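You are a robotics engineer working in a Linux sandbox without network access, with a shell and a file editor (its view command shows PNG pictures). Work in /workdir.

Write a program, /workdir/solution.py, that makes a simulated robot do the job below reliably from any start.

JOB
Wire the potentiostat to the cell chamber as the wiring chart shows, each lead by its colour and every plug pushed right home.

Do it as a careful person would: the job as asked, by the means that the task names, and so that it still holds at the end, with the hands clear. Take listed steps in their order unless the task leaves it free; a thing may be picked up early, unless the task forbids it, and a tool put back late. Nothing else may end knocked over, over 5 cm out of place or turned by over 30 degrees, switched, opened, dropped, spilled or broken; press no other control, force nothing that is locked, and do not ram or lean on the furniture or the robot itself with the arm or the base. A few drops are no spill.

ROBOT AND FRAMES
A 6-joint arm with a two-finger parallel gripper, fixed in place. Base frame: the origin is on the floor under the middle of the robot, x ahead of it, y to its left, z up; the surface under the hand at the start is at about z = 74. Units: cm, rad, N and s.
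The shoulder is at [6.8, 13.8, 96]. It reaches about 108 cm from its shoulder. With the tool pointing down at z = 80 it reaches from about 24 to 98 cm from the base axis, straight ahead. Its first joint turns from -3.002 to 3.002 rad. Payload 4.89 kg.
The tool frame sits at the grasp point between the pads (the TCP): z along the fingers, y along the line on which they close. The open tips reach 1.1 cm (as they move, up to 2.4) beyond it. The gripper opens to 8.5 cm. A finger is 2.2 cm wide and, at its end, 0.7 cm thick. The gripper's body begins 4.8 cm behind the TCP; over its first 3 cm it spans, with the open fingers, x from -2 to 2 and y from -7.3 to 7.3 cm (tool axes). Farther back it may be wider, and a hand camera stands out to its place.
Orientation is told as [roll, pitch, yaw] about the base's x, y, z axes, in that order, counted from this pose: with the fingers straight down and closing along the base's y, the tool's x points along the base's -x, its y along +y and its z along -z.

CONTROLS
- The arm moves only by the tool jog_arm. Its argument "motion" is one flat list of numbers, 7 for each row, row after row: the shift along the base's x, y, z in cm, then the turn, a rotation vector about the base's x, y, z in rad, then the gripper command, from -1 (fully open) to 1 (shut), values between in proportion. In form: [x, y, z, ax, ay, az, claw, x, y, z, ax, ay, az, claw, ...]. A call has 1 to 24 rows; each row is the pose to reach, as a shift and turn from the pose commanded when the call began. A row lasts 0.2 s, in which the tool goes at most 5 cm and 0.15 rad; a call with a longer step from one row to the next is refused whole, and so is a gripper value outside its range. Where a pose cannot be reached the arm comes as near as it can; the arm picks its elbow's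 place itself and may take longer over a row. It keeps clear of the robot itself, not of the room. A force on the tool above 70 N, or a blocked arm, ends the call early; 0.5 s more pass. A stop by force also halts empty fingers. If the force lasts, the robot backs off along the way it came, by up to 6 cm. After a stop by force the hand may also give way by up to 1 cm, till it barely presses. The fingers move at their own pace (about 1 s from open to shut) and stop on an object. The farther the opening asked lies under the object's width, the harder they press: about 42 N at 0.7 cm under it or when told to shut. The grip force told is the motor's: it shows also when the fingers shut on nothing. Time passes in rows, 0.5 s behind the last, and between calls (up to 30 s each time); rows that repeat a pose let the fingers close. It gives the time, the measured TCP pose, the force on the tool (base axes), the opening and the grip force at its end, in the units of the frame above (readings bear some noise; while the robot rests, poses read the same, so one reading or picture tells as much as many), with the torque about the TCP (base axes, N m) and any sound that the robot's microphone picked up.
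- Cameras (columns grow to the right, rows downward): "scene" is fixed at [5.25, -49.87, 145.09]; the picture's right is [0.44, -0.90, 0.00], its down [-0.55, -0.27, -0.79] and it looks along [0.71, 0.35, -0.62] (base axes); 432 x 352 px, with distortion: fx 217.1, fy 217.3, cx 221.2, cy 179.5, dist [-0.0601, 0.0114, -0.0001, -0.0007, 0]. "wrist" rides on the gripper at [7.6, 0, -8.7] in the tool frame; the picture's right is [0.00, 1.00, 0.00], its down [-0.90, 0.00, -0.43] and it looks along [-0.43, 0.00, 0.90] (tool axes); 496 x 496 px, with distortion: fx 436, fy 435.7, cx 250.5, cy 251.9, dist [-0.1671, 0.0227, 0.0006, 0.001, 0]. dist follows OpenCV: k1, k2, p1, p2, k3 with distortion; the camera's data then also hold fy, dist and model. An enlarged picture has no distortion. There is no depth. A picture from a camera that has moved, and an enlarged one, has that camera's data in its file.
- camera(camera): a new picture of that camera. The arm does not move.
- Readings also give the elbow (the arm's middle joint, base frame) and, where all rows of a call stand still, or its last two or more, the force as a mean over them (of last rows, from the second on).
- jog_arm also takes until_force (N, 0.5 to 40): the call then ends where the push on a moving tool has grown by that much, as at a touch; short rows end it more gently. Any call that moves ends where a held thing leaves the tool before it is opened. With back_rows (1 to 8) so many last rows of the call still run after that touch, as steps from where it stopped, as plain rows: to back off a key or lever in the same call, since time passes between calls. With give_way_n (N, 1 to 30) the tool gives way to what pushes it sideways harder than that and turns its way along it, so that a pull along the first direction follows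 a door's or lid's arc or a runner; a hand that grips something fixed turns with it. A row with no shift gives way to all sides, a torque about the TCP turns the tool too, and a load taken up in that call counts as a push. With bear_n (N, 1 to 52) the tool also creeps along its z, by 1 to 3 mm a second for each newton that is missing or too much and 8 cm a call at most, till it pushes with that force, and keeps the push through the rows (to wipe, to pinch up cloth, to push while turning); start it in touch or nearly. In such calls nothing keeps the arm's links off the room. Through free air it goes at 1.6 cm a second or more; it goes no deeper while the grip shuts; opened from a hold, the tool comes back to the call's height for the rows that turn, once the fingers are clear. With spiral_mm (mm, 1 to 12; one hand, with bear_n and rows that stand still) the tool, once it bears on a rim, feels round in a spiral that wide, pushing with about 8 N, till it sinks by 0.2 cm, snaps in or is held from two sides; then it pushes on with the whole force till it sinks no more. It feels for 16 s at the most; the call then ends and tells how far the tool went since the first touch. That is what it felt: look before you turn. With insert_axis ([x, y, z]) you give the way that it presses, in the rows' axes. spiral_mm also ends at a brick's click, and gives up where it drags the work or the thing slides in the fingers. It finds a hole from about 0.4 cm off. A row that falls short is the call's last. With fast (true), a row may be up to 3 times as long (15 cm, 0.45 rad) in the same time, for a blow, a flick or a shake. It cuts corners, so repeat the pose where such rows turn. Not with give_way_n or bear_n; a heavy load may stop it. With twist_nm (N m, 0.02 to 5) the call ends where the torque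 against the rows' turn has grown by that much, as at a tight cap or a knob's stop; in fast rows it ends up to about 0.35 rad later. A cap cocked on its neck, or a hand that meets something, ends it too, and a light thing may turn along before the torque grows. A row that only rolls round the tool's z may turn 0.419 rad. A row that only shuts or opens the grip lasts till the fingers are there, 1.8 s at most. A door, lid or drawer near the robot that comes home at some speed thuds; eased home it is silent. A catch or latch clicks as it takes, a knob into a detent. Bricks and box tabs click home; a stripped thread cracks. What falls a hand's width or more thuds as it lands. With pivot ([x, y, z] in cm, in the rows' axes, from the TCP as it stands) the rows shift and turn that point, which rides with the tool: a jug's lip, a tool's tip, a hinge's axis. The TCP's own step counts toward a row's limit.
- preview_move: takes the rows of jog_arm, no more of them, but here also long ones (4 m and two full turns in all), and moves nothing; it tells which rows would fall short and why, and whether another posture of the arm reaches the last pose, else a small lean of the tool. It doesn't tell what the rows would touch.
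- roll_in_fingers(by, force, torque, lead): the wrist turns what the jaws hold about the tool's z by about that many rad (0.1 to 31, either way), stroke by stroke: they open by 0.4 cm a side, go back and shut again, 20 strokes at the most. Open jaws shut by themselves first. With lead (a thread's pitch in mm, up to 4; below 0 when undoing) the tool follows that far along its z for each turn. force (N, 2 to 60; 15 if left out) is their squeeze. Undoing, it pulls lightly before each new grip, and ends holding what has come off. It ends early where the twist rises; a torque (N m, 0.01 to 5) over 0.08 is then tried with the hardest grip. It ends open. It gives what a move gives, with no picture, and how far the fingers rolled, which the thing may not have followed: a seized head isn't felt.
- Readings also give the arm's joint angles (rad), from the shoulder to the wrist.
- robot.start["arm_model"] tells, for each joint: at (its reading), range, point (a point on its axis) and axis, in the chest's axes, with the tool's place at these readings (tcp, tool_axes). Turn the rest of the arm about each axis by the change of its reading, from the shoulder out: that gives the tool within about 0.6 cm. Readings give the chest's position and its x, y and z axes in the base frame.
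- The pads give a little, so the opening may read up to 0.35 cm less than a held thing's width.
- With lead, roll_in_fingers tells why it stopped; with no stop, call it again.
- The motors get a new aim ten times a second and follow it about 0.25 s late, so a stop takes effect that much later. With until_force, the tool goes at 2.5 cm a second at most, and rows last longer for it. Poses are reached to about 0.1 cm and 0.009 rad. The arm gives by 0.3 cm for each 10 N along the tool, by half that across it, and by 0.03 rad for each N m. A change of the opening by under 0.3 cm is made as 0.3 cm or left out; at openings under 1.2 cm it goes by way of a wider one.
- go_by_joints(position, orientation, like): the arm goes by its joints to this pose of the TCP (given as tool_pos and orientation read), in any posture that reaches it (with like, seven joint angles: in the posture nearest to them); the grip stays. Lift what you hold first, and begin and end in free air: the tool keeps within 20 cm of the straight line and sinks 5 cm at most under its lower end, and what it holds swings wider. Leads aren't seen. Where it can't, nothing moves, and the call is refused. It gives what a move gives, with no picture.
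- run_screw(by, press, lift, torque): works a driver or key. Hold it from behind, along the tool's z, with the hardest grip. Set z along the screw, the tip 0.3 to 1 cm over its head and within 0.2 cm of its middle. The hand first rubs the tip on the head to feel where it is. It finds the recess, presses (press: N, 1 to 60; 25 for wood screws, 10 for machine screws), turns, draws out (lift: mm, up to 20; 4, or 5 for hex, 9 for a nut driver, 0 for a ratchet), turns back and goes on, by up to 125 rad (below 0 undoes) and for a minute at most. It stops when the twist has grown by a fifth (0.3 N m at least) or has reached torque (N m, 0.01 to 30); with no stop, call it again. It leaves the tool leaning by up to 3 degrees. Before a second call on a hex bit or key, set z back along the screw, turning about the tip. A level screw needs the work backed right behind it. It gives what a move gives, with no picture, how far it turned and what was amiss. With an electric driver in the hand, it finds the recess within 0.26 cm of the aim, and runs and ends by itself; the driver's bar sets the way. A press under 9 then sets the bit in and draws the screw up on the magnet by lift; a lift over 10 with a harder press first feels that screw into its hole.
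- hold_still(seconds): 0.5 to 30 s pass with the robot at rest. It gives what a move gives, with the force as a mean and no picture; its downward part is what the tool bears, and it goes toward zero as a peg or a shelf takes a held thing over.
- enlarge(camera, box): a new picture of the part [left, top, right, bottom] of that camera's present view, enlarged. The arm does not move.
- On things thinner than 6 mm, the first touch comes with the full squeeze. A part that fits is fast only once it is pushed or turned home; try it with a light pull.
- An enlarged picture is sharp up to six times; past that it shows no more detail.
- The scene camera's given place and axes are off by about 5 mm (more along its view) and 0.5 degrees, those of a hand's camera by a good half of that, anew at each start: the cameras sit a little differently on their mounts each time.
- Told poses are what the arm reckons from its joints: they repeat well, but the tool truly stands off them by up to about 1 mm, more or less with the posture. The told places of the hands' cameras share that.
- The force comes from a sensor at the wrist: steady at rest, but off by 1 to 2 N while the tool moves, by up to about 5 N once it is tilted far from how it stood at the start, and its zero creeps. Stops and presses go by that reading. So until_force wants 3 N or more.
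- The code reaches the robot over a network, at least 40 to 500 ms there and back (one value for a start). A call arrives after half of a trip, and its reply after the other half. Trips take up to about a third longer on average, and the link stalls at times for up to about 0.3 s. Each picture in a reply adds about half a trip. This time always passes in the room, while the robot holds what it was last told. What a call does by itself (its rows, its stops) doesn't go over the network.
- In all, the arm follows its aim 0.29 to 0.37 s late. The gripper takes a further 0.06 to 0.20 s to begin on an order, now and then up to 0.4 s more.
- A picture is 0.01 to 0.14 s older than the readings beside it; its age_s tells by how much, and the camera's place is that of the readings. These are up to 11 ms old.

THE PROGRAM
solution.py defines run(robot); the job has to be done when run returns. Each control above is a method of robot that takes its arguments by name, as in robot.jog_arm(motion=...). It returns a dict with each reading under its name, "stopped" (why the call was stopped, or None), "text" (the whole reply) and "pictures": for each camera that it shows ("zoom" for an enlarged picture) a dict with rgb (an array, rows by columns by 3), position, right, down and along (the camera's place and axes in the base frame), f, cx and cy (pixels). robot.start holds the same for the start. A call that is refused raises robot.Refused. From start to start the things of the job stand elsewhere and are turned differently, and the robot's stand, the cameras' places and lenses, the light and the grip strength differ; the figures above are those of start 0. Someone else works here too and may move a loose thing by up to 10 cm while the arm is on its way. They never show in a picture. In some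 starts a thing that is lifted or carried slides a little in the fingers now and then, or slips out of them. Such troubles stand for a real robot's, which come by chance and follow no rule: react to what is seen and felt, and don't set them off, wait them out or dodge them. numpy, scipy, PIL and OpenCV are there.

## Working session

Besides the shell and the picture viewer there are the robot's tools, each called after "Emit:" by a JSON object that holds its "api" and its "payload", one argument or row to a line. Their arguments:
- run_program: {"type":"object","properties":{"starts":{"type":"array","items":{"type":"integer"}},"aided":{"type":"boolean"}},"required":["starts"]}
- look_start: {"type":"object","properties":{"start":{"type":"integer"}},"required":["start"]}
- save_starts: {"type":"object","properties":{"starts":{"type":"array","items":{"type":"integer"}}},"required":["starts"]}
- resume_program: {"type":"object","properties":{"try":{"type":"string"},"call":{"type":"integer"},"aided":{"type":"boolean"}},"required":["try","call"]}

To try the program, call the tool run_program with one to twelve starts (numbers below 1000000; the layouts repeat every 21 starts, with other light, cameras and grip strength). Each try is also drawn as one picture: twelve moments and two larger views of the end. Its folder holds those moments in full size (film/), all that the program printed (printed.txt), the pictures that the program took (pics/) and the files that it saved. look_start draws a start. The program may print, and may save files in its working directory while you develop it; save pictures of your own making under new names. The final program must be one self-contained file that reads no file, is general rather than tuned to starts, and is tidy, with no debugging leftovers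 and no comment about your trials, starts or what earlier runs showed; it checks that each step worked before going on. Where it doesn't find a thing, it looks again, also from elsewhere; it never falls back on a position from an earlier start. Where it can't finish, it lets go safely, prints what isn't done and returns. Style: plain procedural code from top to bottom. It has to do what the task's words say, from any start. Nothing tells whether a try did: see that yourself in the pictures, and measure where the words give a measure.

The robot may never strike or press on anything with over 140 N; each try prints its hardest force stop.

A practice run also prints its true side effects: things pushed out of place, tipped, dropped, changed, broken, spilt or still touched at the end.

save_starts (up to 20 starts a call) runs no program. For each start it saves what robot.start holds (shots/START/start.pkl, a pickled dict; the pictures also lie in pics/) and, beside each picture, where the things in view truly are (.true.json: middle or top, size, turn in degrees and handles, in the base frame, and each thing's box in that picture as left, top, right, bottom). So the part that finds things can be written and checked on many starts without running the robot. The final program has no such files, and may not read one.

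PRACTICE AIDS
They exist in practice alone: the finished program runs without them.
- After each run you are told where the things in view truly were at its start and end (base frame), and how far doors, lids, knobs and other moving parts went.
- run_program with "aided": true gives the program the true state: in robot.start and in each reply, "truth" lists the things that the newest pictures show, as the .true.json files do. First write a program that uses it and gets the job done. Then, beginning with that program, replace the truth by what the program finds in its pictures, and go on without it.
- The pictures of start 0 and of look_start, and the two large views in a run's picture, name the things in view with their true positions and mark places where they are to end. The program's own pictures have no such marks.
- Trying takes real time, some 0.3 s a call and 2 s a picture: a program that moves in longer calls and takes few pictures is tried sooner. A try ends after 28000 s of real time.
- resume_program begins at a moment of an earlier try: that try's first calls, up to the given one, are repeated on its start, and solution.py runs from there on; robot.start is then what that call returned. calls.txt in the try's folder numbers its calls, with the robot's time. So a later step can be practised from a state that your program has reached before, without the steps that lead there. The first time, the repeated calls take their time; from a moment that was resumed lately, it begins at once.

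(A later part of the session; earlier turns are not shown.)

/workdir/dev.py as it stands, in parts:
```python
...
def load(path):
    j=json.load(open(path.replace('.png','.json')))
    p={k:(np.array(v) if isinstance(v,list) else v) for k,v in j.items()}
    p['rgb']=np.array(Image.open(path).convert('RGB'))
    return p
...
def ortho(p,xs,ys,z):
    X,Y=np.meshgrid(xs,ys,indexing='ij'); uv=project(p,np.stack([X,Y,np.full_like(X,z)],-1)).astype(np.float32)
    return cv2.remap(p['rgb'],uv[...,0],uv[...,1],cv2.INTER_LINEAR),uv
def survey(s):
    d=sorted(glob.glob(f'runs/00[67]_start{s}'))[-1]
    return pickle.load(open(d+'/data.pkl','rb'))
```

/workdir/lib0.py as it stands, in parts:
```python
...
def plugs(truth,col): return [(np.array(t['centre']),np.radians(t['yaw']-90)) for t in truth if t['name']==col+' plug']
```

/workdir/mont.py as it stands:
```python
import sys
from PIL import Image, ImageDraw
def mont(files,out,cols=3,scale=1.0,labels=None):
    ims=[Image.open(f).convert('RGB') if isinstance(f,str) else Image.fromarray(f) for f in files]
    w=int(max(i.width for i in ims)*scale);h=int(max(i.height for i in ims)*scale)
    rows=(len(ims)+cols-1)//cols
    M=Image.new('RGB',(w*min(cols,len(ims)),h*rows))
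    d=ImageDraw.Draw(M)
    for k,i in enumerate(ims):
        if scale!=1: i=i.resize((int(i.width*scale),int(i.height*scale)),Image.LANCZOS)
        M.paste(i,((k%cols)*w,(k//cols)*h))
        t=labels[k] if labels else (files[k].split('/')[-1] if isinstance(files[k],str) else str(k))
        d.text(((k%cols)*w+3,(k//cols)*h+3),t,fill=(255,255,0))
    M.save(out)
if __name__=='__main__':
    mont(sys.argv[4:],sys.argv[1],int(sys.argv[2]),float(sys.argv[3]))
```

```bash
cd /workdir && ls runs && ls runs/004_start0 runs/004_start0/pics && cat runs/004_start0/calls.txt | cut -c1-250 && cat solution.py
```

```text
002_start1
003_start0
004_start0
005_start0
006_start0
006_start1
006_start12
006_start18
006_start2
006_start3
006_start4
006_start5
006_start6
006_start7
006_start8
006_start9
007_start10
007_start11
007_start12
007_start13
007_start14
007_start15
007_start16
007_start17
007_start19
008_start18
008_start2
009_start0
runs/004_start0:
calls.txt
film
film.png
pics
printed.txt
solution.py

runs/004_start0/pics:
000_scene.json
000_scene.png
000_wrist.json
000_wrist.png
004_zoom.json
004_zoom.png
009_zoom.json
009_zoom.png
011_zoom.json
011_zoom.png
013_zoom.json
013_zoom.png
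017_wrist.json
017_wrist.png
018_zoom.json
018_zoom.png
020_wrist.json
020_wrist.png
021_zoom.json
021_zoom.png
022_zoom.json
022_zoom.png
1 4.7 s jog_arm
2 6.2 s jog_arm
3 6.3 s enlarge
4 7.6 s jog_arm
5 10.4 s jog_arm
6 11.4 s jog_arm
7 11.5 s enlarge
8 13.0 s jog_arm
9 13.1 s enlarge
10 14.3 s jog_arm
11 14.4 s enlarge
12 19.3 s jog_arm
13 20.7 s jog_arm
14 20.9 s camera
15 21.1 s enlarge
16 22.3 s jog_arm
17 22.4 s camera
18 22.6 s enlarge
19 22.8 s enlarge
import sys; sys.path.insert(0,'/workdir')
from lib0 import *
def run(robot):
    show(robot.hold_still(seconds=0.5))
    a=np.radians(5); n=np.array([np.cos(a),np.sin(a),0]); l=np.array([-n[1],n[0],0])
    up=np.array([0,0,1.])
    home=np.array([63.6,12.41,78.96])
    def tr(): log([ (t['name'],t['centre'],t['yaw'],t['tilt']) for t in S.r['truth'] if t['name'] in('red plug','potentiostat')][1:])
    for dl,dz in ((0,0),(0.1,0),(0.15,0),(0.2,0),(-0.15,0),(0,0.1),(0,0.15),(0,0.2),(0,-0.15),(0.3,0.1)):
        move(robot,home+dl*l+dz*up,[0,0,a],1); 
        move(robot,home+dl*l+dz*up,[0,0,a],1); 
        jog(robot,[list(n*0.1*k)+[0,0,0,1] for k in range(1,17)],f'push {dl} {dz}',until_force=5); tr()
        if dl==0.3: break
        move(robot,np.array(S.r['tool_pos'])-1.6*n,[0,0,a],1,step=0.5)
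    zoom(robot,[210,380,294,464])
    jog(robot,[[0,0,0,0,0,0,1]]*3,'spiral',bear_n=18,spiral_mm=5,insert_axis=list(n)); tr()
    log(S.r['text'])
    zoom(robot,[210,380,294,464])
    jog(robot,[[0,0,0,0,0,0,claw(2.4)]])
    move(robot,np.array(S.r['tool_pos'])+[0,0,10],[0,0,a],claw(2.4))
    from dev import project
    for p,o in (([52,38,78.5],[0,-0.5,0.14]),([53,38,79],[0,0,-1.43]),([54,40,79],[0,0.35,1.71])):
        move(robot,np.array(p)+[0,0,6],o,-1)
        move(robot,np.array(p)+[0,0,0.5],o,-1)
        w=robot.camera(camera='wrist')['pictures']['wrist']
        uv=project(w,np.array([[53.2,39.7,74.6]]))[0]
        zoom(robot,np.clip([uv[0]-100,uv[1]-100,uv[0]+100,uv[1]+100],0,496))
        move(robot,np.array(p)+[0,0,6],o,-1)
```

View /workdir/start0/pics/000_scene.png

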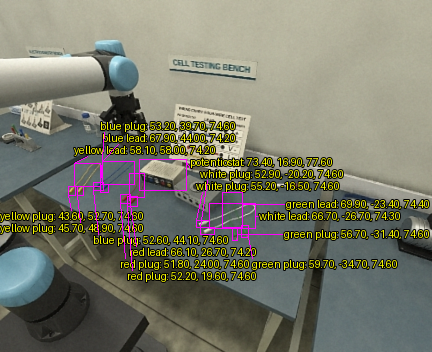

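View /workdir/start0/pics/000_wrist.png

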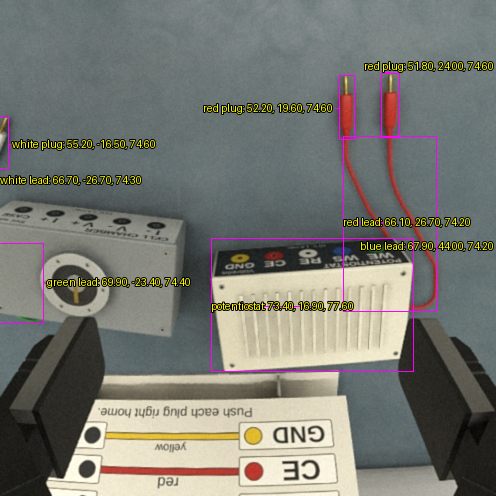

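```bash
cd /workdir && ls tmp | head -80; cat > tmp/orthoall.py <<'E'
import sys; sys.path.insert(0,'/workdir')
from dev import *; from mont import mont
ims=[]
for s in range(20):
    d=survey(s)
    xs=np.arange(92,22,-0.25); ys=np.arange(80,-50,-0.25)
    out=np.zeros((len(xs),len(ys),3),np.uint8); best=np.full(out.shape[:2],1e9)
    for e in d[:3]:
        im,uv=ortho(e['pic'],xs,ys,74.3)
        c=np.abs(uv[...,0]-250)+1000*((uv.min(-1)<0)|(uv.max(-1)>495))
        m=(c<best)&(c<1000); out[m]=im[m]; best[m]=c[m]
    ims.append(out)
mont(ims[:9],'tmp/oa0.png',3,1.0,[str(i) for i in range(9)])
mont(ims[9:],'tmp/oa1.png',3,1.0,[str(i) for i in range(9,20)])
E
python3 tmp/orthoall.py
```

```text
a.png
m_scene0.png
m_scene1.png
m_wrist0.png
m_wrist1.png
```

View /workdir/tmp/oa0.png

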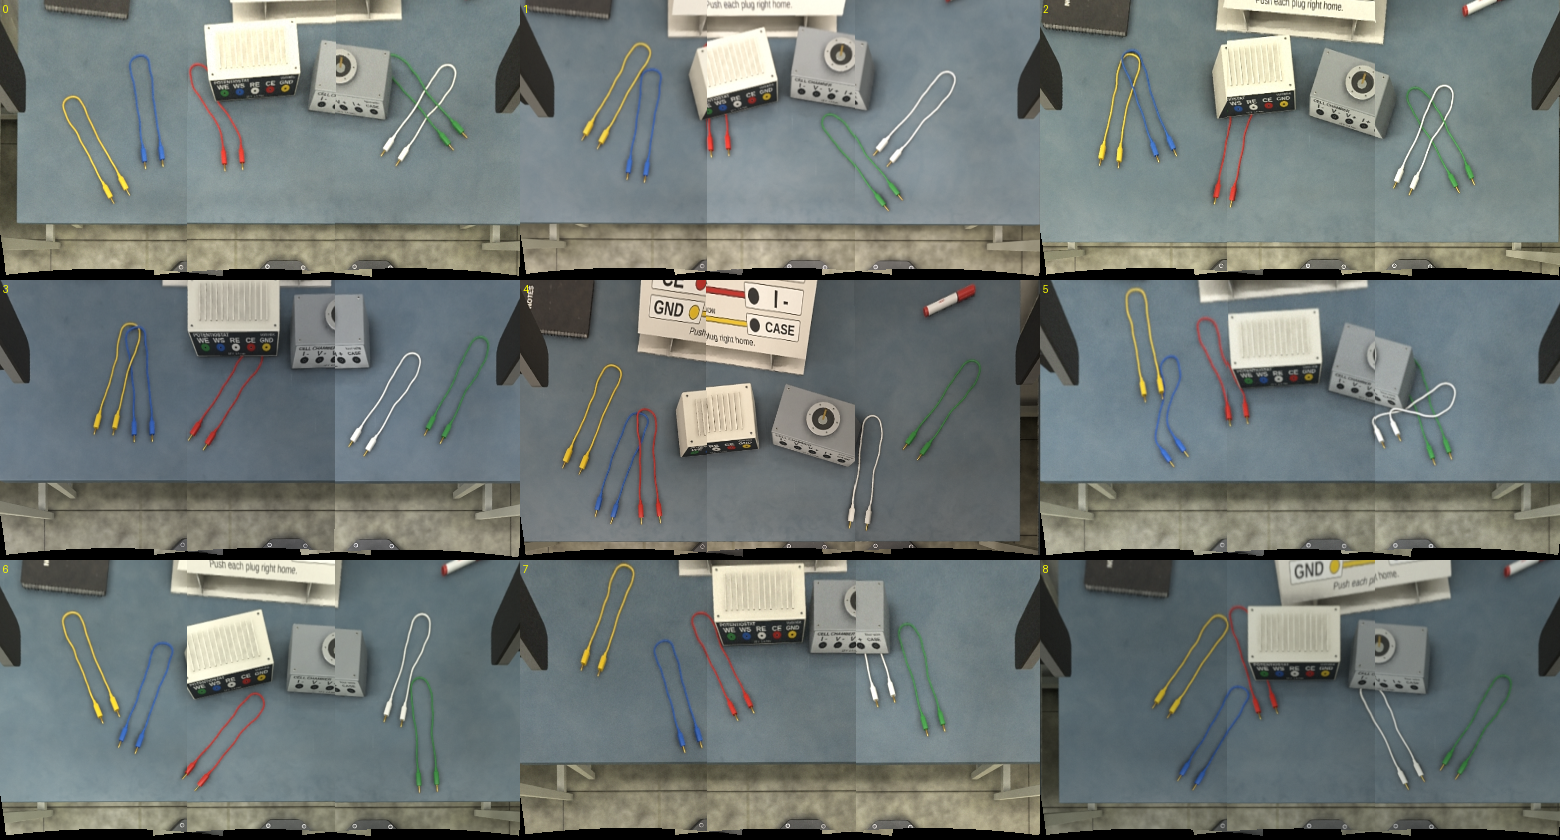

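View /workdir/tmp/oa1.png

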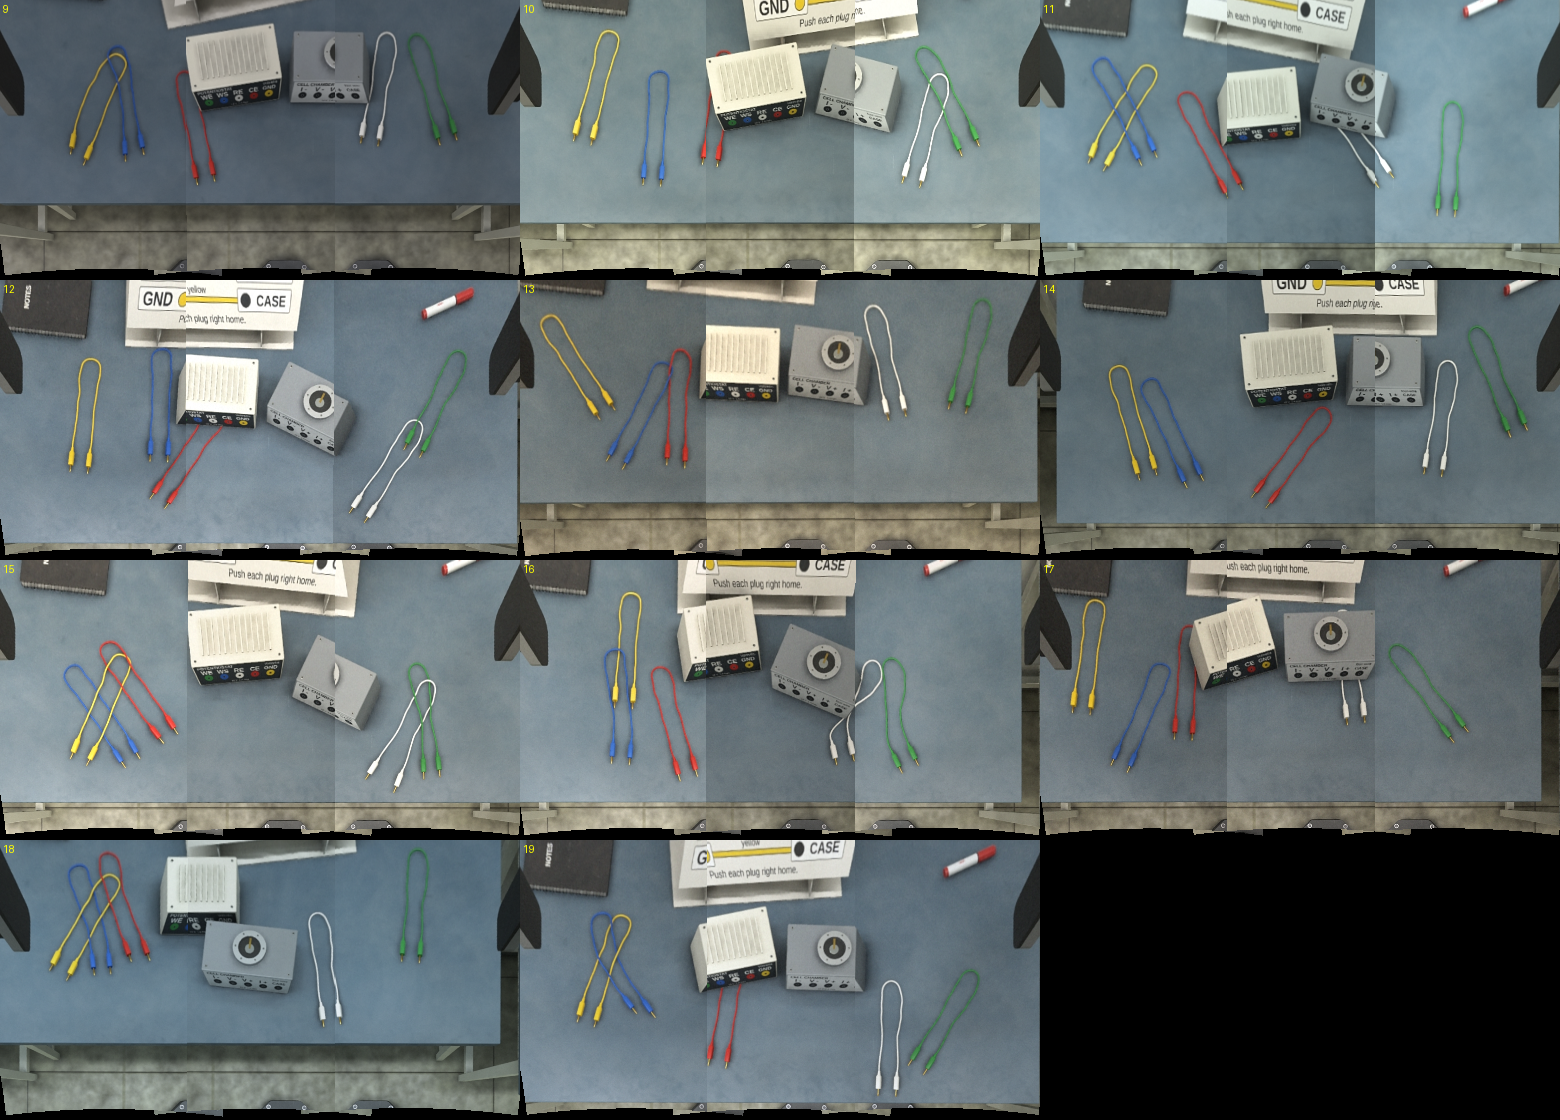

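```bash
cd /workdir && ls runs/005_start0/pics runs/009_start0/pics | grep png; python3 mont.py tmp/a.png 3 1.0 runs/004_start0/pics/{004_zoom,017_wrist,018_zoom,020_wrist,021_zoom,022_zoom}.png; cat runs/004_start0/pics/021_zoom.json; cat runs/004_start0/pics/020_wrist.json
```

```text
023_zoom.png
027_zoom.png
048_zoom.png
050_zoom.png
052_wrist.png
053_zoom.png
024_zoom.png
075_zoom.png
078_zoom.png
084_wrist.png
085_zoom.png
090_wrist.png
091_zoom.png
097_wrist.png
098_zoom.png
{"position": [55.07, 11.83, 87.5], "right": [-0.0804, 0.9967, -0.004], "down": [0.8979, 0.0742, 0.4341], "along": [0.4329, 0.0313, -0.9009], "f": 1261.5, "cx": 250.0, "cy": -168.7, "age_s": 0.031}{"position": [55.08, 11.82, 87.5], "right": [-0.0803, 0.9967, -0.0041], "down": [0.8978, 0.0741, 0.4342], "along": [0.433, 0.0312, -0.9009], "f": 436.0, "cx": 250.5, "cy": 251.9, "fy": 435.7, "dist": [-0.1671, 0.0227, 0.0006, 0.001, 0], "model": "radial", "age_s": 0.04}
```

View /workdir/tmp/a.png

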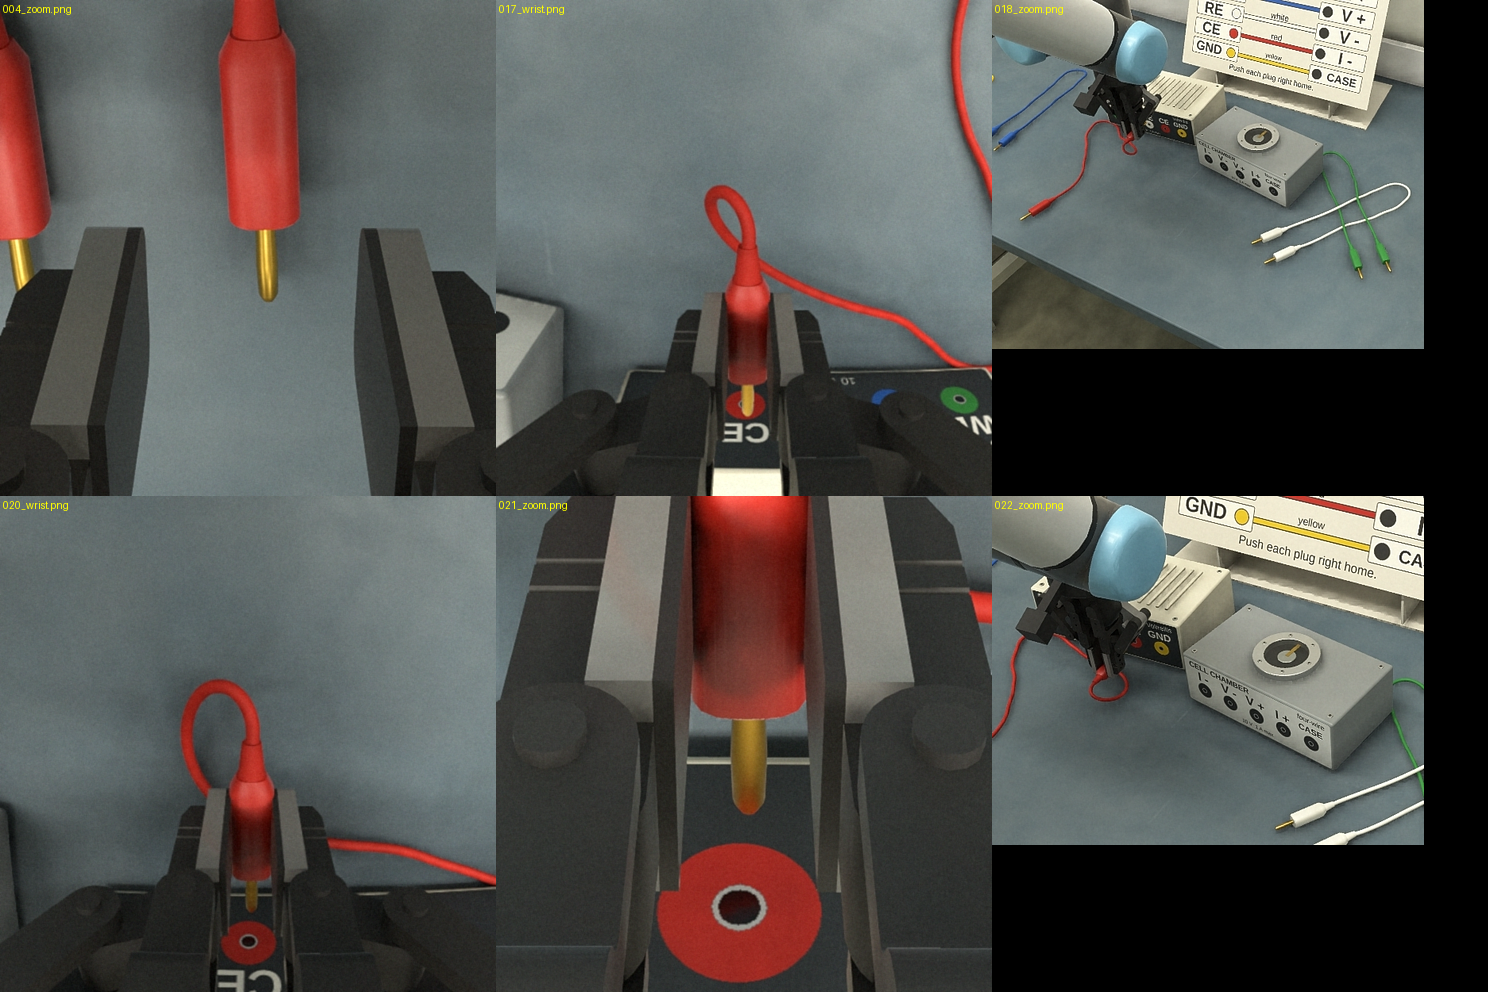

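```bash
cd /workdir && python3 - <<'E'
import pickle, numpy as np
from dev import *
for s in range(20):
    d=pickle.load(open(f'shots/{s}/start.pkl','rb'))
    am=d['arm_model']
    if s==0: print(am); print(d.keys())
    z=[t['centre'][2] for e in survey(s)[:3] for t in e['truth'] if 'plug' in t['name']]
    print(s,d['tool_pos'],d['chest position'],d['joint angles'],np.median(z),min(z),max(z))
print(survey(0)[0]['truth'][:3], survey(0)[0]['pose'])
E
```

```text
{'at': [-0.06248, -0.01414, 0.0, 1.70396, 1.6914, 1.57045, -0.06196], 'range': [[-2.96706, 2.96706], [-1.65806, 1.95477], [0.0, 0.0], [0.03491, 2.86234], [-1.15192, 4.76475], [-2.96706, 2.96706], [-3.05433, 3.05433]], 'point': [[6.0, 0.0, 0.0], [6.86, 13.77, 0.0], [6.86, 13.77, 0.0], [5.44, 0.74, 42.5], [44.29, -1.69, 37.84], [45.08, 10.98, 37.84], [55.08, 10.36, 27.86]], 'axis': [[0.0, 0.0, 1.0], [0.0624, 0.9981, 0.0], [0.0, 0.0, 0.0], [0.0624, 0.9981, 0.0], [-0.0624, -0.9981, 0.0], [-0.9981, 0.0624, -0.0017], [0.0017, 0.0002, -1.0]], 'slides': [False, False, False, False, False, False, False], 'tcp': [55.1, 10.37, 13.66], 'tool_axes': [[-1.0, 0.0004, -0.0017], [0.0004, 1.0, 0.0002], [0.0017, 0.0002, -1.0]]}
dict_keys(['stopped', 'text', 'clock', 'tool_pos', 'orientation', 'force', 'torque', 'gripper_width', 'grasp_force', 'joint angles', 'elbow', 'chest position', 'chest axes', 'pictures', 'arm_model'])
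0 [55.1, 10.38, 109.66] [-0.01, 0.01, 95.99] [-0.063, -0.014, 0.0, 1.703, 1.691, 1.571, -0.063] 74.6 74.6 74.6
1 [51.58, 13.5, 106.51] [0.0, -0.0, 95.99] [0.003, -0.066, 0.0, 1.834, 1.77, 1.574, 0.007] 74.6 74.6 74.6
2 [54.84, 6.42, 103.33] [-0.01, 0.01, 96.0] [-0.145, -0.005, 0.0, 1.859, 1.854, 1.571, -0.145] 74.6 74.6 74.6
3 [48.92, 15.39, 111.54] [-0.0, -0.0, 96.01] [0.047, -0.131, 0.0, 1.763, 1.634, 1.573, 0.045] 74.6 74.6 74.6
4 [37.16, 30.8, 102.34] [-0.0, 0.01, 95.98] [0.468, -0.136, 0.0, 2.005, 1.869, 1.567, 0.469] 74.6 74.6 74.6
5 [57.84, -12.48, 101.32] [0.01, -0.0, 96.01] [-0.49, 0.106, 0.0, 1.794, 1.901, 1.569, -0.49] 74.6 74.6 74.6
6 [45.73, -18.65, 106.01] [-0.02, 0.01, 96.0] [-0.749, -0.157, 0.0, 1.927, 1.772, 1.571, -0.749] 74.6 74.6 74.6
7 [45.53, -22.48, 106.57] [-0.01, 0.0, 95.99] [-0.815, -0.119, 0.0, 1.88, 1.763, 1.573, -0.815] 74.6 74.6 74.6
8 [43.72, -11.05, 102.65] [0.01, -0.0, 95.98] [-0.634, -0.26, 0.0, 2.094, 1.834, 1.571, -0.634] 74.6 74.6 74.7
9 [40.42, -22.75, 104.46] [-0.0, -0.02, 96.01] [-0.915, -0.216, 0.0, 2.016, 1.799, 1.571, -0.915] 74.6 74.6 74.6
10 [58.74, 14.14, 102.92] [-0.0, 0.01, 96.0] [0.014, 0.126, 0.0, 1.73, 1.855, 1.571, 0.016] 74.6 74.6 74.6
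11 [59.88, -22.57, 107.65] [-0.01, 0.01, 96.0] [-0.628, 0.192, 0.0, 1.531, 1.723, 1.571, -0.628] 74.6 74.6 74.6
12 [35.67, 26.55, 107.42] [-0.02, 0.0, 96.0] [0.386, -0.271, 0.0, 1.977, 1.707, 1.571, 0.386] 74.6 74.6 74.6
13 [55.58, -6.68, 104.44] [0.01, 0.02, 96.01] [-0.405, 0.007, 0.0, 1.819, 1.826, 1.571, -0.405] 74.6 74.6 74.6
14 [56.12, -0.79, 106.71] [0.0, -0.01, 96.0] [-0.286, -0.003, 0.0, 1.77, 1.766, 1.571, -0.286] 74.6 74.6 74.6
15 [55.33, 8.91, 102.45] [0.0, -0.0, 96.0] [-0.093, 0.021, 0.0, 1.855, 1.878, 1.571, -0.093] 74.6 74.6 74.6
16 [52.14, -4.25, 101.73] [-0.01, 0.01, 96.0] [-0.384, -0.068, 0.0, 1.962, 1.897, 1.573, -0.386] 74.6 74.6 74.6
17 [52.23, 20.35, 104.0] [0.01, 0.0, 96.01] [0.147, 0.021, 0.0, 1.815, 1.836, 1.571, 0.147] 74.6 74.6 74.6
18 [58.64, 4.71, 108.28] [-0.0, 0.01, 96.0] [-0.168, 0.056, 0.0, 1.669, 1.724, 1.571, -0.168] 74.6 74.6 74.6
19 [37.51, 46.07, 102.5] [0.0, -0.01, 96.0] [0.73, 0.157, 0.0, 1.705, 1.862, 1.573, 0.728] 74.6 74.6 74.6
[{'name': 'yellow lead', 'centre': [58.1, 58.0, 74.2], 'corners': [[66.5, 64.3, 74.2], [46.6, 54.3, 74.6], [48.7, 50.5, 74.6], [68.0, 61.0, 74.2]], 'top_z': 74.6}, {'name': 'yellow plug', 'centre': [43.6, 52.7, 74.6], 'size': [1.2, 1.2, 5.2], 'yaw': -62.0, 'tilt': 90, 'foot_top_z': [74.0, 75.2]}, {'name': 'yellow plug', 'centre': [45.7, 48.9, 74.6], 'size': [1.2, 1.2, 5.2], 'yaw': -62.0, 'tilt': 90, 'foot_top_z': [74.0, 75.2]}] ([37.96, -22.06, 114.97], [0.002, -0.003, 0.0], [-0.96, -0.304, 0.0, 1.808, 1.504, 1.566, -0.958])
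```

```bash
mkdir -p /workdir/src && cd /workdir && cat > src/p1_base.py <<'E'
"""Wire the potentiostat to the cell chamber with five banana leads.

Lengths are in cm, angles in rad, forces in N, places in the robot's base frame.
A box's pose is (x, y, yaw) of the middle of its front panel, yaw pointing into the box.
A plug's pose is (x, y, z, yaw, rise) of the front of its body, yaw and rise pointing along its pin.
"""
import itertools

import cv2
import numpy as np
from scipy import ndimage, optimize
from scipy.spatial.transform import Rotation

# The sockets of each panel from left to right, and the wiring chart.
LABELS = {'potentiostat': ('WE', 'WS', 'RE', 'CE', 'GND'), 'chamber': ('I-', 'V-', 'V+', 'I+', 'CASE')}
CHART = {'red': ('CE', 'I-'), 'white': ('RE', 'V-'), 'blue': ('WS', 'V+'),
         'green': ('WE', 'I+'), 'yellow': ('GND', 'CASE')}

# Boxes: depth, width and height; sockets in a box's own axes (inward, left, up).
BENCH = 74.0
BOX_SIZE = {'potentiostat': (12.0, 20.0, 7.3), 'chamber': (11.0, 20.0, 7.8)}
SOCKETS = np.array([[0.0, 3.6 * (2 - k), 3.0] for k in range(5)])
DISC_RADIUS, RING_RADIUS, HOLE_RADIUS = 1.0, 0.325, 0.25

# Plugs.
PIN, BODY, PLUG_END, PLUG_RADIUS = 1.8, 3.0, 4.5, 0.6

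# Colours as logarithms: socket discs against their panel (R, G, B), leads against the bench (R/G, B/G).
DISC_COLOUR = {'potentiostat': np.array([[0.25, 1.1, 0.2], [0.0, 0.7, 1.25], [1.85, 1.7, 1.55],
                                         [1.6, 0.0, -0.25], [1.8, 1.5, -0.25]]),
               'chamber': np.full((5, 3), -1.3)}
TINT = {'red': (1.2, -0.18), 'green': (-0.54, -0.65), 'blue': (-0.36, 0.48), 'yellow': (0.25, -1.16),
        'gold': (0.25, -0.6)}

# The hand: the fingertips' reach past the TCP, how far behind a plug's front it grips, its openings.
FINGERTIP = 2.42
GRIP_BACK = 1.8
WIDE, AJAR, SHUT = 8.5, 2.6, 0.0

UP = np.array([0.0, 0.0, 1.0])


# ---------------------------------------------------------------- geometry

def wrap(angle):
    return (angle + np.pi) % (2 * np.pi) - np.pi


def unit(vectors):
    return vectors / np.linalg.norm(vectors, axis=-1, keepdims=True)


def level_axes(yaw):
    """Rows: ahead, left and up for a heading."""
    c, s = np.cos(yaw), np.sin(yaw)
    return np.array([[c, s, 0.0], [-s, c, 0.0], UP])


def tool_axes(orientation):
    """Columns: the tool's x, y and z."""
    return Rotation.from_euler('xyz', orientation).as_matrix() * [-1, 1, -1]


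def place(poses, local):
    """Points given in the axes of things that stand on the bench at (x, y, yaw), in the base frame."""
    poses, local = np.asarray(poses, float), np.asarray(local, float)
    x, y, yaw = (poses[..., i].reshape(poses.shape[:-1] + (1,) * (local.ndim - 1)) for i in range(3))
    c, s = np.cos(yaw), np.sin(yaw)
    return np.stack(np.broadcast_arrays(x + c * local[..., 0] - s * local[..., 1],
                                        y + s * local[..., 0] + c * local[..., 1], BENCH + local[..., 2]), -1)


def in_axes_of(pose, points):
    """The inverse of place."""
    return (np.asarray(points) - [pose[0], pose[1], BENCH]) @ level_axes(pose[2]).T


def pin_axis(plugs):
    yaw, rise = plugs[..., 3], plugs[..., 4]
    return np.stack([np.cos(yaw) * np.cos(rise), np.sin(yaw) * np.cos(rise), np.sin(rise)], -1)


def lattice(*ranges):
    """All combinations of the given values, one in each row."""
    return np.array(list(itertools.product(*ranges)), float)


def bench_grid(low, high, step, z):
    x, y = np.meshgrid(np.arange(low[0], high[0], step), np.arange(low[1], high[1], step), indexing='ij')
    return np.stack([x, y, np.full_like(x, z)], -1)


def climb(score, start, strides, halvings):
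    """Pattern search for the highest score; each row of strides is one direction to search in."""
    moves = lattice(*[(0, -1, 1)] * len(strides)) @ np.asarray(strides, float)
    best = np.array(start, float)
    for _ in range(halvings):
        for _ in range(10):
            values = score(best + moves)
            pick = np.argmax(values)
            best = best + moves[pick]
            if pick == 0:
                break
        moves = moves / 2
    return best, values[pick]


# ---------------------------------------------------------------- pictures

def mounted(view, mount):
    """The view with its camera's told place and axes corrected by a shift and a turn in the camera's axes."""
    told = np.array([view['right'], view['down'], view['along']], float)
    return dict(view, at=np.array(view['position']) + mount[:3] @ told,
                axes=Rotation.from_rotvec(mount[3:]).as_matrix() @ told)


def make_view(picture, mount):
    view = mounted(picture, mount)
    view['log'] = np.log(cv2.GaussianBlur(picture['rgb'].astype(np.float32), (0, 0), 0.7) + 8)
    return view


def project(view, points):
    seen = (np.asarray(points) - view['at']) @ view['axes'].T
    depth = np.maximum(seen[..., 2], 1e-3)
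    x, y = seen[..., 0] / depth, seen[..., 1] / depth
    squared = np.minimum(x * x + y * y, 4)
    if 'dist' in view:
        k1, k2, p1, p2, k3 = view['dist']
        gain = 1 + squared * (k1 + squared * (k2 + squared * k3))
        x, y = (x * gain + 2 * p1 * x * y + p2 * (squared + 2 * x * x),
                y * gain + p1 * (squared + 2 * y * y) + 2 * p2 * x * y)
    pixels = np.stack([view['f'] * x + view['cx'], view.get('fy', view['f']) * y + view['cy']], -1)
    return np.where(((seen[..., 2] < 1) | (squared > 1.2))[..., None], -1e3, pixels)


def sample(view, points):
    """The log colours seen at the points, and whether they lie in the picture."""
    pixels = project(view, points).astype(np.float32)
    count = pixels.size // 2
    block = np.resize(pixels, (count // 1024 + 1, 1024, 2))
    colours = cv2.remap(view['log'], block, None, cv2.INTER_LINEAR, borderMode=cv2.BORDER_REPLICATE)
    inside = ((pixels >= 0) & (pixels <= np.array(view['log'].shape[1::-1]) - 1)).all(-1)
    return colours.reshape(-1, 3)[:count].reshape(pixels.shape[:-1] + (3,)), inside


def hidden_by(view, points, origin, axes, low, high):
    """Whether a block, given by its bounds in its own axes, stands between the camera and the points."""
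    eye = (view['at'] - origin) @ axes.T
    rays = (points - view['at']) @ axes.T + 1e-9
    first, second = (np.array(low) - eye) / rays, (np.array(high) - eye) / rays
    enter, leave = np.minimum(first, second).max(-1), np.maximum(first, second).min(-1)
    return (enter < leave) & (enter < 1) & (leave > 0)


def contrast(view, points, normals, spans):
    """How strongly the colour changes across each point along its normal, as a mean over several spans."""
    total = 0
    for span in spans:
        inner, inner_seen = sample(view, points - span * normals)
        outer, outer_seen = sample(view, points + span * normals)
        change = inner - outer
        change = change - 0.6 * change.mean(-1, keepdims=True)
        total = total + np.tanh(np.linalg.norm(change, axis=-1) / 0.6) * (inner_seen & outer_seen)
    return total / len(spans)


E
cat > src/p2_panels.py <<'E'
# ---------------------------------------------------------------- seeing the boxes

def socket_match(view, name, poses):
    """For each pose of a box, how much each of its five sockets looks like one, from 0 to 1."""
    offsets = np.array([[0, 0.62, 0], [0, -0.62, 0], [0, 0, 0.6], [0, 0, -0.6],
                        [0, 1.6, 0], [0, -1.6, 0], [0, 1.2, -1.2], [0, -1.2, -1.2]])
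    colours, seen = sample(view, place(poses, SOCKETS[:, None] + offsets))
    disc, panel = colours[..., :4, :], colours[..., 4:, :]
    change, wanted = disc.mean(-2) - panel.mean(-2), unit(DISC_COLOUR[name])
    along = (change * wanted).sum(-1)
    astray = np.linalg.norm(change - along[..., None] * wanted, axis=-1)
    uneven = np.linalg.norm(disc.std(-2), axis=-1) + np.linalg.norm(panel.std(-2), axis=-1)
    scale = 0.35 * np.linalg.norm(DISC_COLOUR[name], axis=1) + 0.65 * np.abs(along)
    return np.clip((along - astray - uneven) / scale, 0, 1) * seen.all(-1)


def find_panel(views, name, low, high):
    """The pose of a box whose panel lies within the bounds, and the match of each of its sockets."""
    grid = bench_grid(low, high, 0.2, BENCH + SOCKETS[0, 2])
    guesses = [np.zeros(3)]
    for view in views:
        colours, seen = sample(view, grid)
        blob = cv2.GaussianBlur(colours, (0, 0), 3) - cv2.GaussianBlur(colours, (0, 0), 7)
        blob = np.linalg.norm(blob, axis=-1) * seen
        peaks = (blob == ndimage.maximum_filter(blob, 7)) & (blob > 0.1)
        spots = grid[peaks][np.argsort(-blob[peaks])[:250]]
        if len(spots):
            poses = np.concatenate([np.c_[spots[:, :2] - left * level_axes(yaw)[1, :2], np.full(len(spots), yaw)]
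                                    for yaw in np.radians(np.arange(-60, 61, 3)) for left in SOCKETS[:, 1]])
            guesses += list(poses[np.argsort(-socket_match(view, name, poses).sum(-1))[:25]])
    nudges = lattice(np.linspace(-0.4, 0.4, 5), np.linspace(-0.4, 0.4, 5), (-0.025, 0, 0.025))
    poses = (np.array(guesses)[:, None] + nudges).reshape(-1, 3)
    matches = np.max([socket_match(view, name, poses) for view in views], 0)
    best = np.argmax(matches.sum(-1))
    return poses[best], matches[best]


def find_socket(view, centre, yaw, reach):
    """The middle of the socket near centre in a panel's plane, and how clearly its hole shows."""
    _, left, _ = level_axes(yaw)
    turns = np.linspace(0, 2 * np.pi, 24, endpoint=False)[:, None]
    spokes = np.cos(turns) * left + np.sin(turns) * UP
    span = max(0.05, 1.3 * np.linalg.norm(centre - view['at']) / view['f'])

    def hole(middles):
        dark, seen = sample(view, middles[:, None] + (HOLE_RADIUS - span) * spokes)
        light, _ = sample(view, middles[:, None] + (HOLE_RADIUS + RING_RADIUS) / 2 * spokes)
        return (np.tanh((light - dark).mean(-1)) * seen).mean(-1)

    def score(middles):
        rim = contrast(view, middles[:, None] + DISC_RADIUS * spokes, spokes, (span, 2 * span))
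        return rim.mean(-1) + hole(middles)

    steps = np.arange(-reach, reach + 0.01, 0.06)
    guesses = centre + lattice(steps, steps) @ [left, UP]
    middle, _ = climb(score, guesses[np.argmax(score(guesses))], [0.03 * left, 0.03 * UP], 3)
    return middle, hole(middle[None])[0]


def adjust(sightings, boxes):
    """The camera mount's error and the boxes' poses that best explain the sockets seen from several sides."""
    names = list(boxes)

    def misfit(values):
        errors = [values[:3] / 0.3, values[3:6] / 0.006]
        for view, name, index, pixel in sightings:
            pose = values[6 + 3 * names.index(name):][:3]
            errors.append((project(mounted(view, values[:6]), place(pose, SOCKETS[index])) - pixel) / 0.7)
        return np.concatenate(errors)

    start = np.concatenate([np.zeros(6)] + [boxes[name] for name in names])
    values = optimize.least_squares(misfit, start, loss='soft_l1', x_scale='jac').x
    return values[:6], {name: values[6 + 3 * i:][:3] for i, name in enumerate(names)}


def find_bench_edge(views, front):
    """The x at which the bench's colour ends, looking back from the boxes' front."""
    grid = bench_grid((front - 45, -15), (front - 3, 50), 0.25, BENCH)
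    colours, seen = (np.concatenate(part, 1) for part in zip(*[sample(view, grid) for view in views]))
    rows = seen.sum(1) > 40
    tints = np.array([np.median(row[mask] - row[mask].mean(-1, keepdims=True), 0)
                      for row, mask in zip(colours[rows], seen[rows])])
    foreign = np.linalg.norm(tints - np.median(tints[-20:], 0), axis=1) > 0.09
    xs = grid[rows, 0, 0]
    return xs[foreign].max() if foreign.any() else xs.min()


E
cat > src/p3_plugs.py <<'E'
# ---------------------------------------------------------------- seeing the plugs

def map_bench(job, view, low, high, step=0.1):
    """A plan of part of the bench that tells for each colour how much each spot shows it, from 0 to 1."""
    grid = bench_grid(low, high, step, BENCH + PLUG_RADIUS)
    colours, seen = sample(view, grid)
    for name, pose in job['boxes'].items():
        depth, width, height = BOX_SIZE[name]
        seen &= ~hidden_by(view, grid, place(pose, [0, 0, 0]), level_axes(pose[2]),
                           (0, -width / 2 - 0.2, 0), (depth + 0.2, width / 2 + 0.2, height + 0.1))
    for side in (-1, 1):
        seen &= ~hidden_by(view, grid, view['tcp'], view['tool'].T * [[1], [side], [1]],
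                           (-3, view['opening'] / 2 - 0.1, -6), (1.3, 8, FINGERTIP))
    top = seen & (grid[..., 0] > job['edge'] + 0.5)
    plan = {'grid': grid, 'step': step, 'seen': seen}
    if top.sum() < 200:
        return dict(plan, **{name: np.zeros(seen.shape) for name in list(TINT) + ['white']})
    colours = colours - np.median(colours[top], 0)
    tint = colours[..., [0, 2]] - colours[..., 1:2]
    for name, wanted in TINT.items():
        along, astray = tint @ wanted, np.abs(tint @ [wanted[1], -wanted[0]])
        plan[name] = np.clip(((along - astray) / np.dot(wanted, wanted) - 0.15) / 0.45, 0, 1) * seen
    light = np.clip(128 + 80 * colours.mean(-1) * top, 0, 255).astype(np.uint8)
    lighter = (light.astype(float) - cv2.medianBlur(light, int(2.5 / step) * 2 + 1)) / 80
    paleness = np.clip((0.45 - np.linalg.norm(tint - [0.12, -0.08], axis=-1)) / 0.2, 0, 1)
    plan['white'] = np.clip((lighter - 0.1) / 0.25, 0, 1) * paleness * seen
    return plan


def read_plan(plan, layer, poses, along, across):
    """The mean of a layer of the plan over a patch of spots, for each pose (x, y, yaw)."""
    spots = place(poses, lattice(along, across, [0]))[..., :2]
    cells = (spots - plan['grid'][0, 0, :2]) / plan['step']
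    return ndimage.map_coordinates(layer, np.moveaxis(cells, -1, 0), order=1).mean(-1)


def plug_match(plan, colour, poses):
    """How much the plan shows a plug of that colour at each pose (x, y, yaw); 1 is perfect."""
    own, body = plan[colour], np.linspace(-2.7, -0.3, 5)
    return (0.6 * read_plan(plan, own, poses, body, (-0.38, 0, 0.38))
            - 0.4 * read_plan(plan, own, poses, body, (-1.05, 1.05))
            + 0.2 * read_plan(plan, own, poses, (-3.4, -3.9, -4.4, -4.8), [0])
            - 0.2 * read_plan(plan, own, poses, (-3.9, -4.4), (-0.65, 0.65))
            - 0.3 * read_plan(plan, own, poses, (0.5, 1.0), (-0.5, 0.5))
            - 0.2 * read_plan(plan, own, poses, (2.3, 2.7, 3.1), [0])
            + 0.2 * read_plan(plan, plan['gold'] - own * (colour != 'yellow'), poses, (0.6, 1.0, 1.4), [0]))


def spot_plugs(plan, colour):
    """The plugs of one colour on the plan as (match, pose), the clearest first."""
    blob = cv2.GaussianBlur(plan[colour].astype(np.float32), (0, 0), 0.5 / plan['step'])
    peaks = (blob == ndimage.maximum_filter(blob, int(1.5 / plan['step']))) & (blob > 0.4)
    ways = lattice(np.arange(0, 2 * np.pi, 0.13), np.arange(0.3, 2.8, 0.3))
    fronts = np.c_[ways[:, 1] * np.cos(ways[:, 0]), ways[:, 1] * np.sin(ways[:, 0]), ways[:, 0]]
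    found = []
    for x, y, _ in plan['grid'][peaks][np.argsort(-blob[peaks])[:12]]:
        guesses = fronts + [x, y, 0]
        pose, match = climb(lambda poses: plug_match(plan, colour, poses),
                            guesses[np.argmax(plug_match(plan, colour, guesses))], np.diag([0.1, 0.1, 0.06]), 2)
        found.append((match, np.array([pose[0], pose[1], BENCH + PLUG_RADIUS, wrap(pose[2]), 0.0])))
    kept = []
    for match, plug in sorted(found, key=lambda entry: -entry[0]):
        if match > 0.3 and all(np.linalg.norm(middle_of(plug) - middle_of(other)) > 1.1 for _, other in kept):
            kept.append((match, plug))
    return kept


def middle_of(plug):
    return plug[:3] - BODY / 2 * pin_axis(plug)


def outline_match(view, plugs):
    """For each plug pose, how well the outlines of pin, body and tail lie on edges in the picture."""
    axis = pin_axis(plugs)[:, None]
    front = plugs[:, None, :3]
    ray = unit(front - 1.3 * axis - view['at'])
    side = unit(np.cross(axis, ray))
    ahead = np.cross(ray, side)
    rim = np.cross(side, axis) * -np.sign((axis * ray).sum(-1, keepdims=True))
    # Rows: along the axis, to the side, toward the rim that shows foremost, and the normal's side and ahead parts.
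    half = np.array([[0.9, 0.165, 0, 1, 0], [1.15, 0.175, 0, 1, 0], [1.4, 0.18, 0, 1, 0], [1.6, 0.17, 0, 1, 0.2],
                     [1.76, 0.07, 0.06, 0.5, 0.85], [1.8, 0.02, 0.06, 0.1, 1],
                     [0, 0.3, 0.55, 0.1, 1], [0, 0.4, 0.5, 0.3, 0.95],
                     [-0.3, 0.6, 0, 1, 0], [-0.9, 0.6, 0, 1, 0], [-1.5, 0.6, 0, 1, 0], [-2.1, 0.6, 0, 1, 0],
                     [-2.7, 0.6, 0, 1, 0], [-3.15, 0.54, 0, 0.9, -0.45], [-3.35, 0.44, 0, 0.9, -0.45],
                     [-3.8, 0.32, 0, 1, 0], [-4.3, 0.27, 0, 1, 0]])
    shape = np.concatenate([half, half * [1, -1, 1, -1, 1]])
    points = front + shape[:, :1] * axis + shape[:, 1:2] * side + shape[:, 2:3] * rim
    normals = shape[:, 3:4] * side + shape[:, 4:] * ahead
    pixel = np.linalg.norm(plugs[0, :3] - view['at']) / view['f']
    return contrast(view, points, normals, (1.5 * pixel, max(0.06, 2.2 * pixel), 0.15))


E
cat > tmp/t_plugs.py <<'E'
import sys,time; sys.path.insert(0,'/workdir')
from dev import survey
src=''.join(open(f'/workdir/src/{n}.py').read() for n in ('p1_base','p2_panels','p3_plugs'))
exec(src)
import pickle,os
good=[];bad=[];miss=[]
for s in range(20):
    d=survey(s); views=[]
    for e in d[:3]:
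        v=make_view(e['pic'],np.zeros(6)); v['tcp']=np.array(e['pose'][0]); v['tool']=tool_axes(e['pose'][1]); v['opening']=8.5; views.append(v)
    cf=f'tmp/boxes{s}.pkl'
    if not os.path.exists(cf):
        pickle.dump({n:find_panel(views,n,(40,-30),(85,55))[0] for n in LABELS},open(cf,'wb'))
    job={'boxes':pickle.load(open(cf,'rb'))}
    if s==4: job['boxes']['potentiostat']=np.array([48.6,30,0.1])
    job['edge']=find_bench_edge(views,min(b[0] for b in job['boxes'].values()))
    t=time.time(); out=[]
    for e,v in zip(d,views):
        plan=map_bench(job,v,(job['edge']-2,v['at'][1]-25),(82,v['at'][1]+25))
        for c in CHART:
            tr=[(np.array(t['centre']),np.radians(t['yaw']-90)) for t in e['truth'] if t['name']==c+' plug']
            for m,p in spot_plugs(plan,c):
                cen=p[:3]-0.8*pin_axis(p)
                k=min(tr,key=lambda t:np.linalg.norm(t[0]-cen)) if tr else None
                if k is not None and np.linalg.norm(k[0]-cen)<2.5:
                    good.append((s,c,m,np.linalg.norm(k[0]-cen),abs(wrap(k[1]-p[3])))); out.append((c,tuple(k[0]),m,good[-1][4]))
                else: bad.append((s,c,round(m,2),cen.round(1)))
    best={}
    for c,k,m,a in out:
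        if m>best.get((c,k),(0,))[0]: best[(c,k)]=(m,a)
    print(s,'edge',job['edge'].round(1),len(best),'min best %.2f'%min(m for m,a in best.values()),'flips',[(k,round(m,2)) for k,(m,a) in best.items() if a>0.3],round(time.time()-t,1))
for c in CHART:
    g=np.array([x[2:] for x in good if x[1]==c]); print(c,len(g),np.percentile(g,[0,10,50,90,100],axis=0).round(2).T.tolist())
print(bad); print([g for g in good if g[4]>0.3])
E
python3 tmp/t_plugs.py
```

```text
0 edge 36.0 10 min best 0.96 flips [] 0.7
1 edge 36.0 10 min best 0.93 flips [] 0.6
2 edge 31.6 10 min best 1.00 flips [] 0.7
3 edge 41.6 10 min best 1.00 flips [] 0.6
4 edge 26.6 10 min best 1.00 flips [] 0.9
5 edge 41.4 10 min best 0.96 flips [] 0.6
6 edge 31.6 10 min best 1.00 flips [] 0.7
7 edge 41.1 10 min best 0.99 flips [] 0.5
8 edge 31.2 10 min best 0.99 flips [] 0.7
9 edge 40.9 10 min best 1.00 flips [] 0.6
10 edge 36.1 10 min best 0.99 flips [] 0.6
11 edge 31.4 10 min best 0.99 flips [] 0.8
12 edge 26.1 10 min best 1.00 flips [] 0.9
13 edge 36.3 10 min best 1.00 flips [] 0.6
14 edge 31.2 10 min best 0.95 flips [] 0.7
15 edge 31.4 10 min best 0.96 flips [] 0.7
16 edge 31.6 10 min best 0.99 flips [] 0.7
17 edge 31.6 10 min best 0.80 flips [] 0.7
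18 edge 40.9 10 min best 0.98 flips [] 0.5
19 edge 26.4 10 min best 0.98 flips [] 0.8
red 61 [[0.39, 0.97, 1.0, 1.0, 1.0], [0.01, 0.09, 0.35, 0.66, 2.01], [0.0, 0.0, 0.01, 0.03, 0.25]]
white 57 [[0.44, 0.91, 1.0, 1.0, 1.0], [0.09, 0.19, 0.45, 0.76, 1.33], [0.0, 0.0, 0.02, 0.05, 3.04]]
blue 45 [[0.59, 0.99, 1.0, 1.0, 1.0], [0.03, 0.17, 0.36, 0.61, 2.01], [0.0, 0.0, 0.01, 0.04, 0.13]]
green 41 [[0.73, 0.99, 1.0, 1.0, 1.0], [0.07, 0.17, 0.37, 0.67, 0.87], [0.0, 0.0, 0.01, 0.03, 0.04]]
yellow 40 [[0.8, 0.99, 1.0, 1.0, 1.0], [0.05, 0.18, 0.39, 0.59, 0.75], [0.0, 0.0, 0.01, 0.03, 0.05]]
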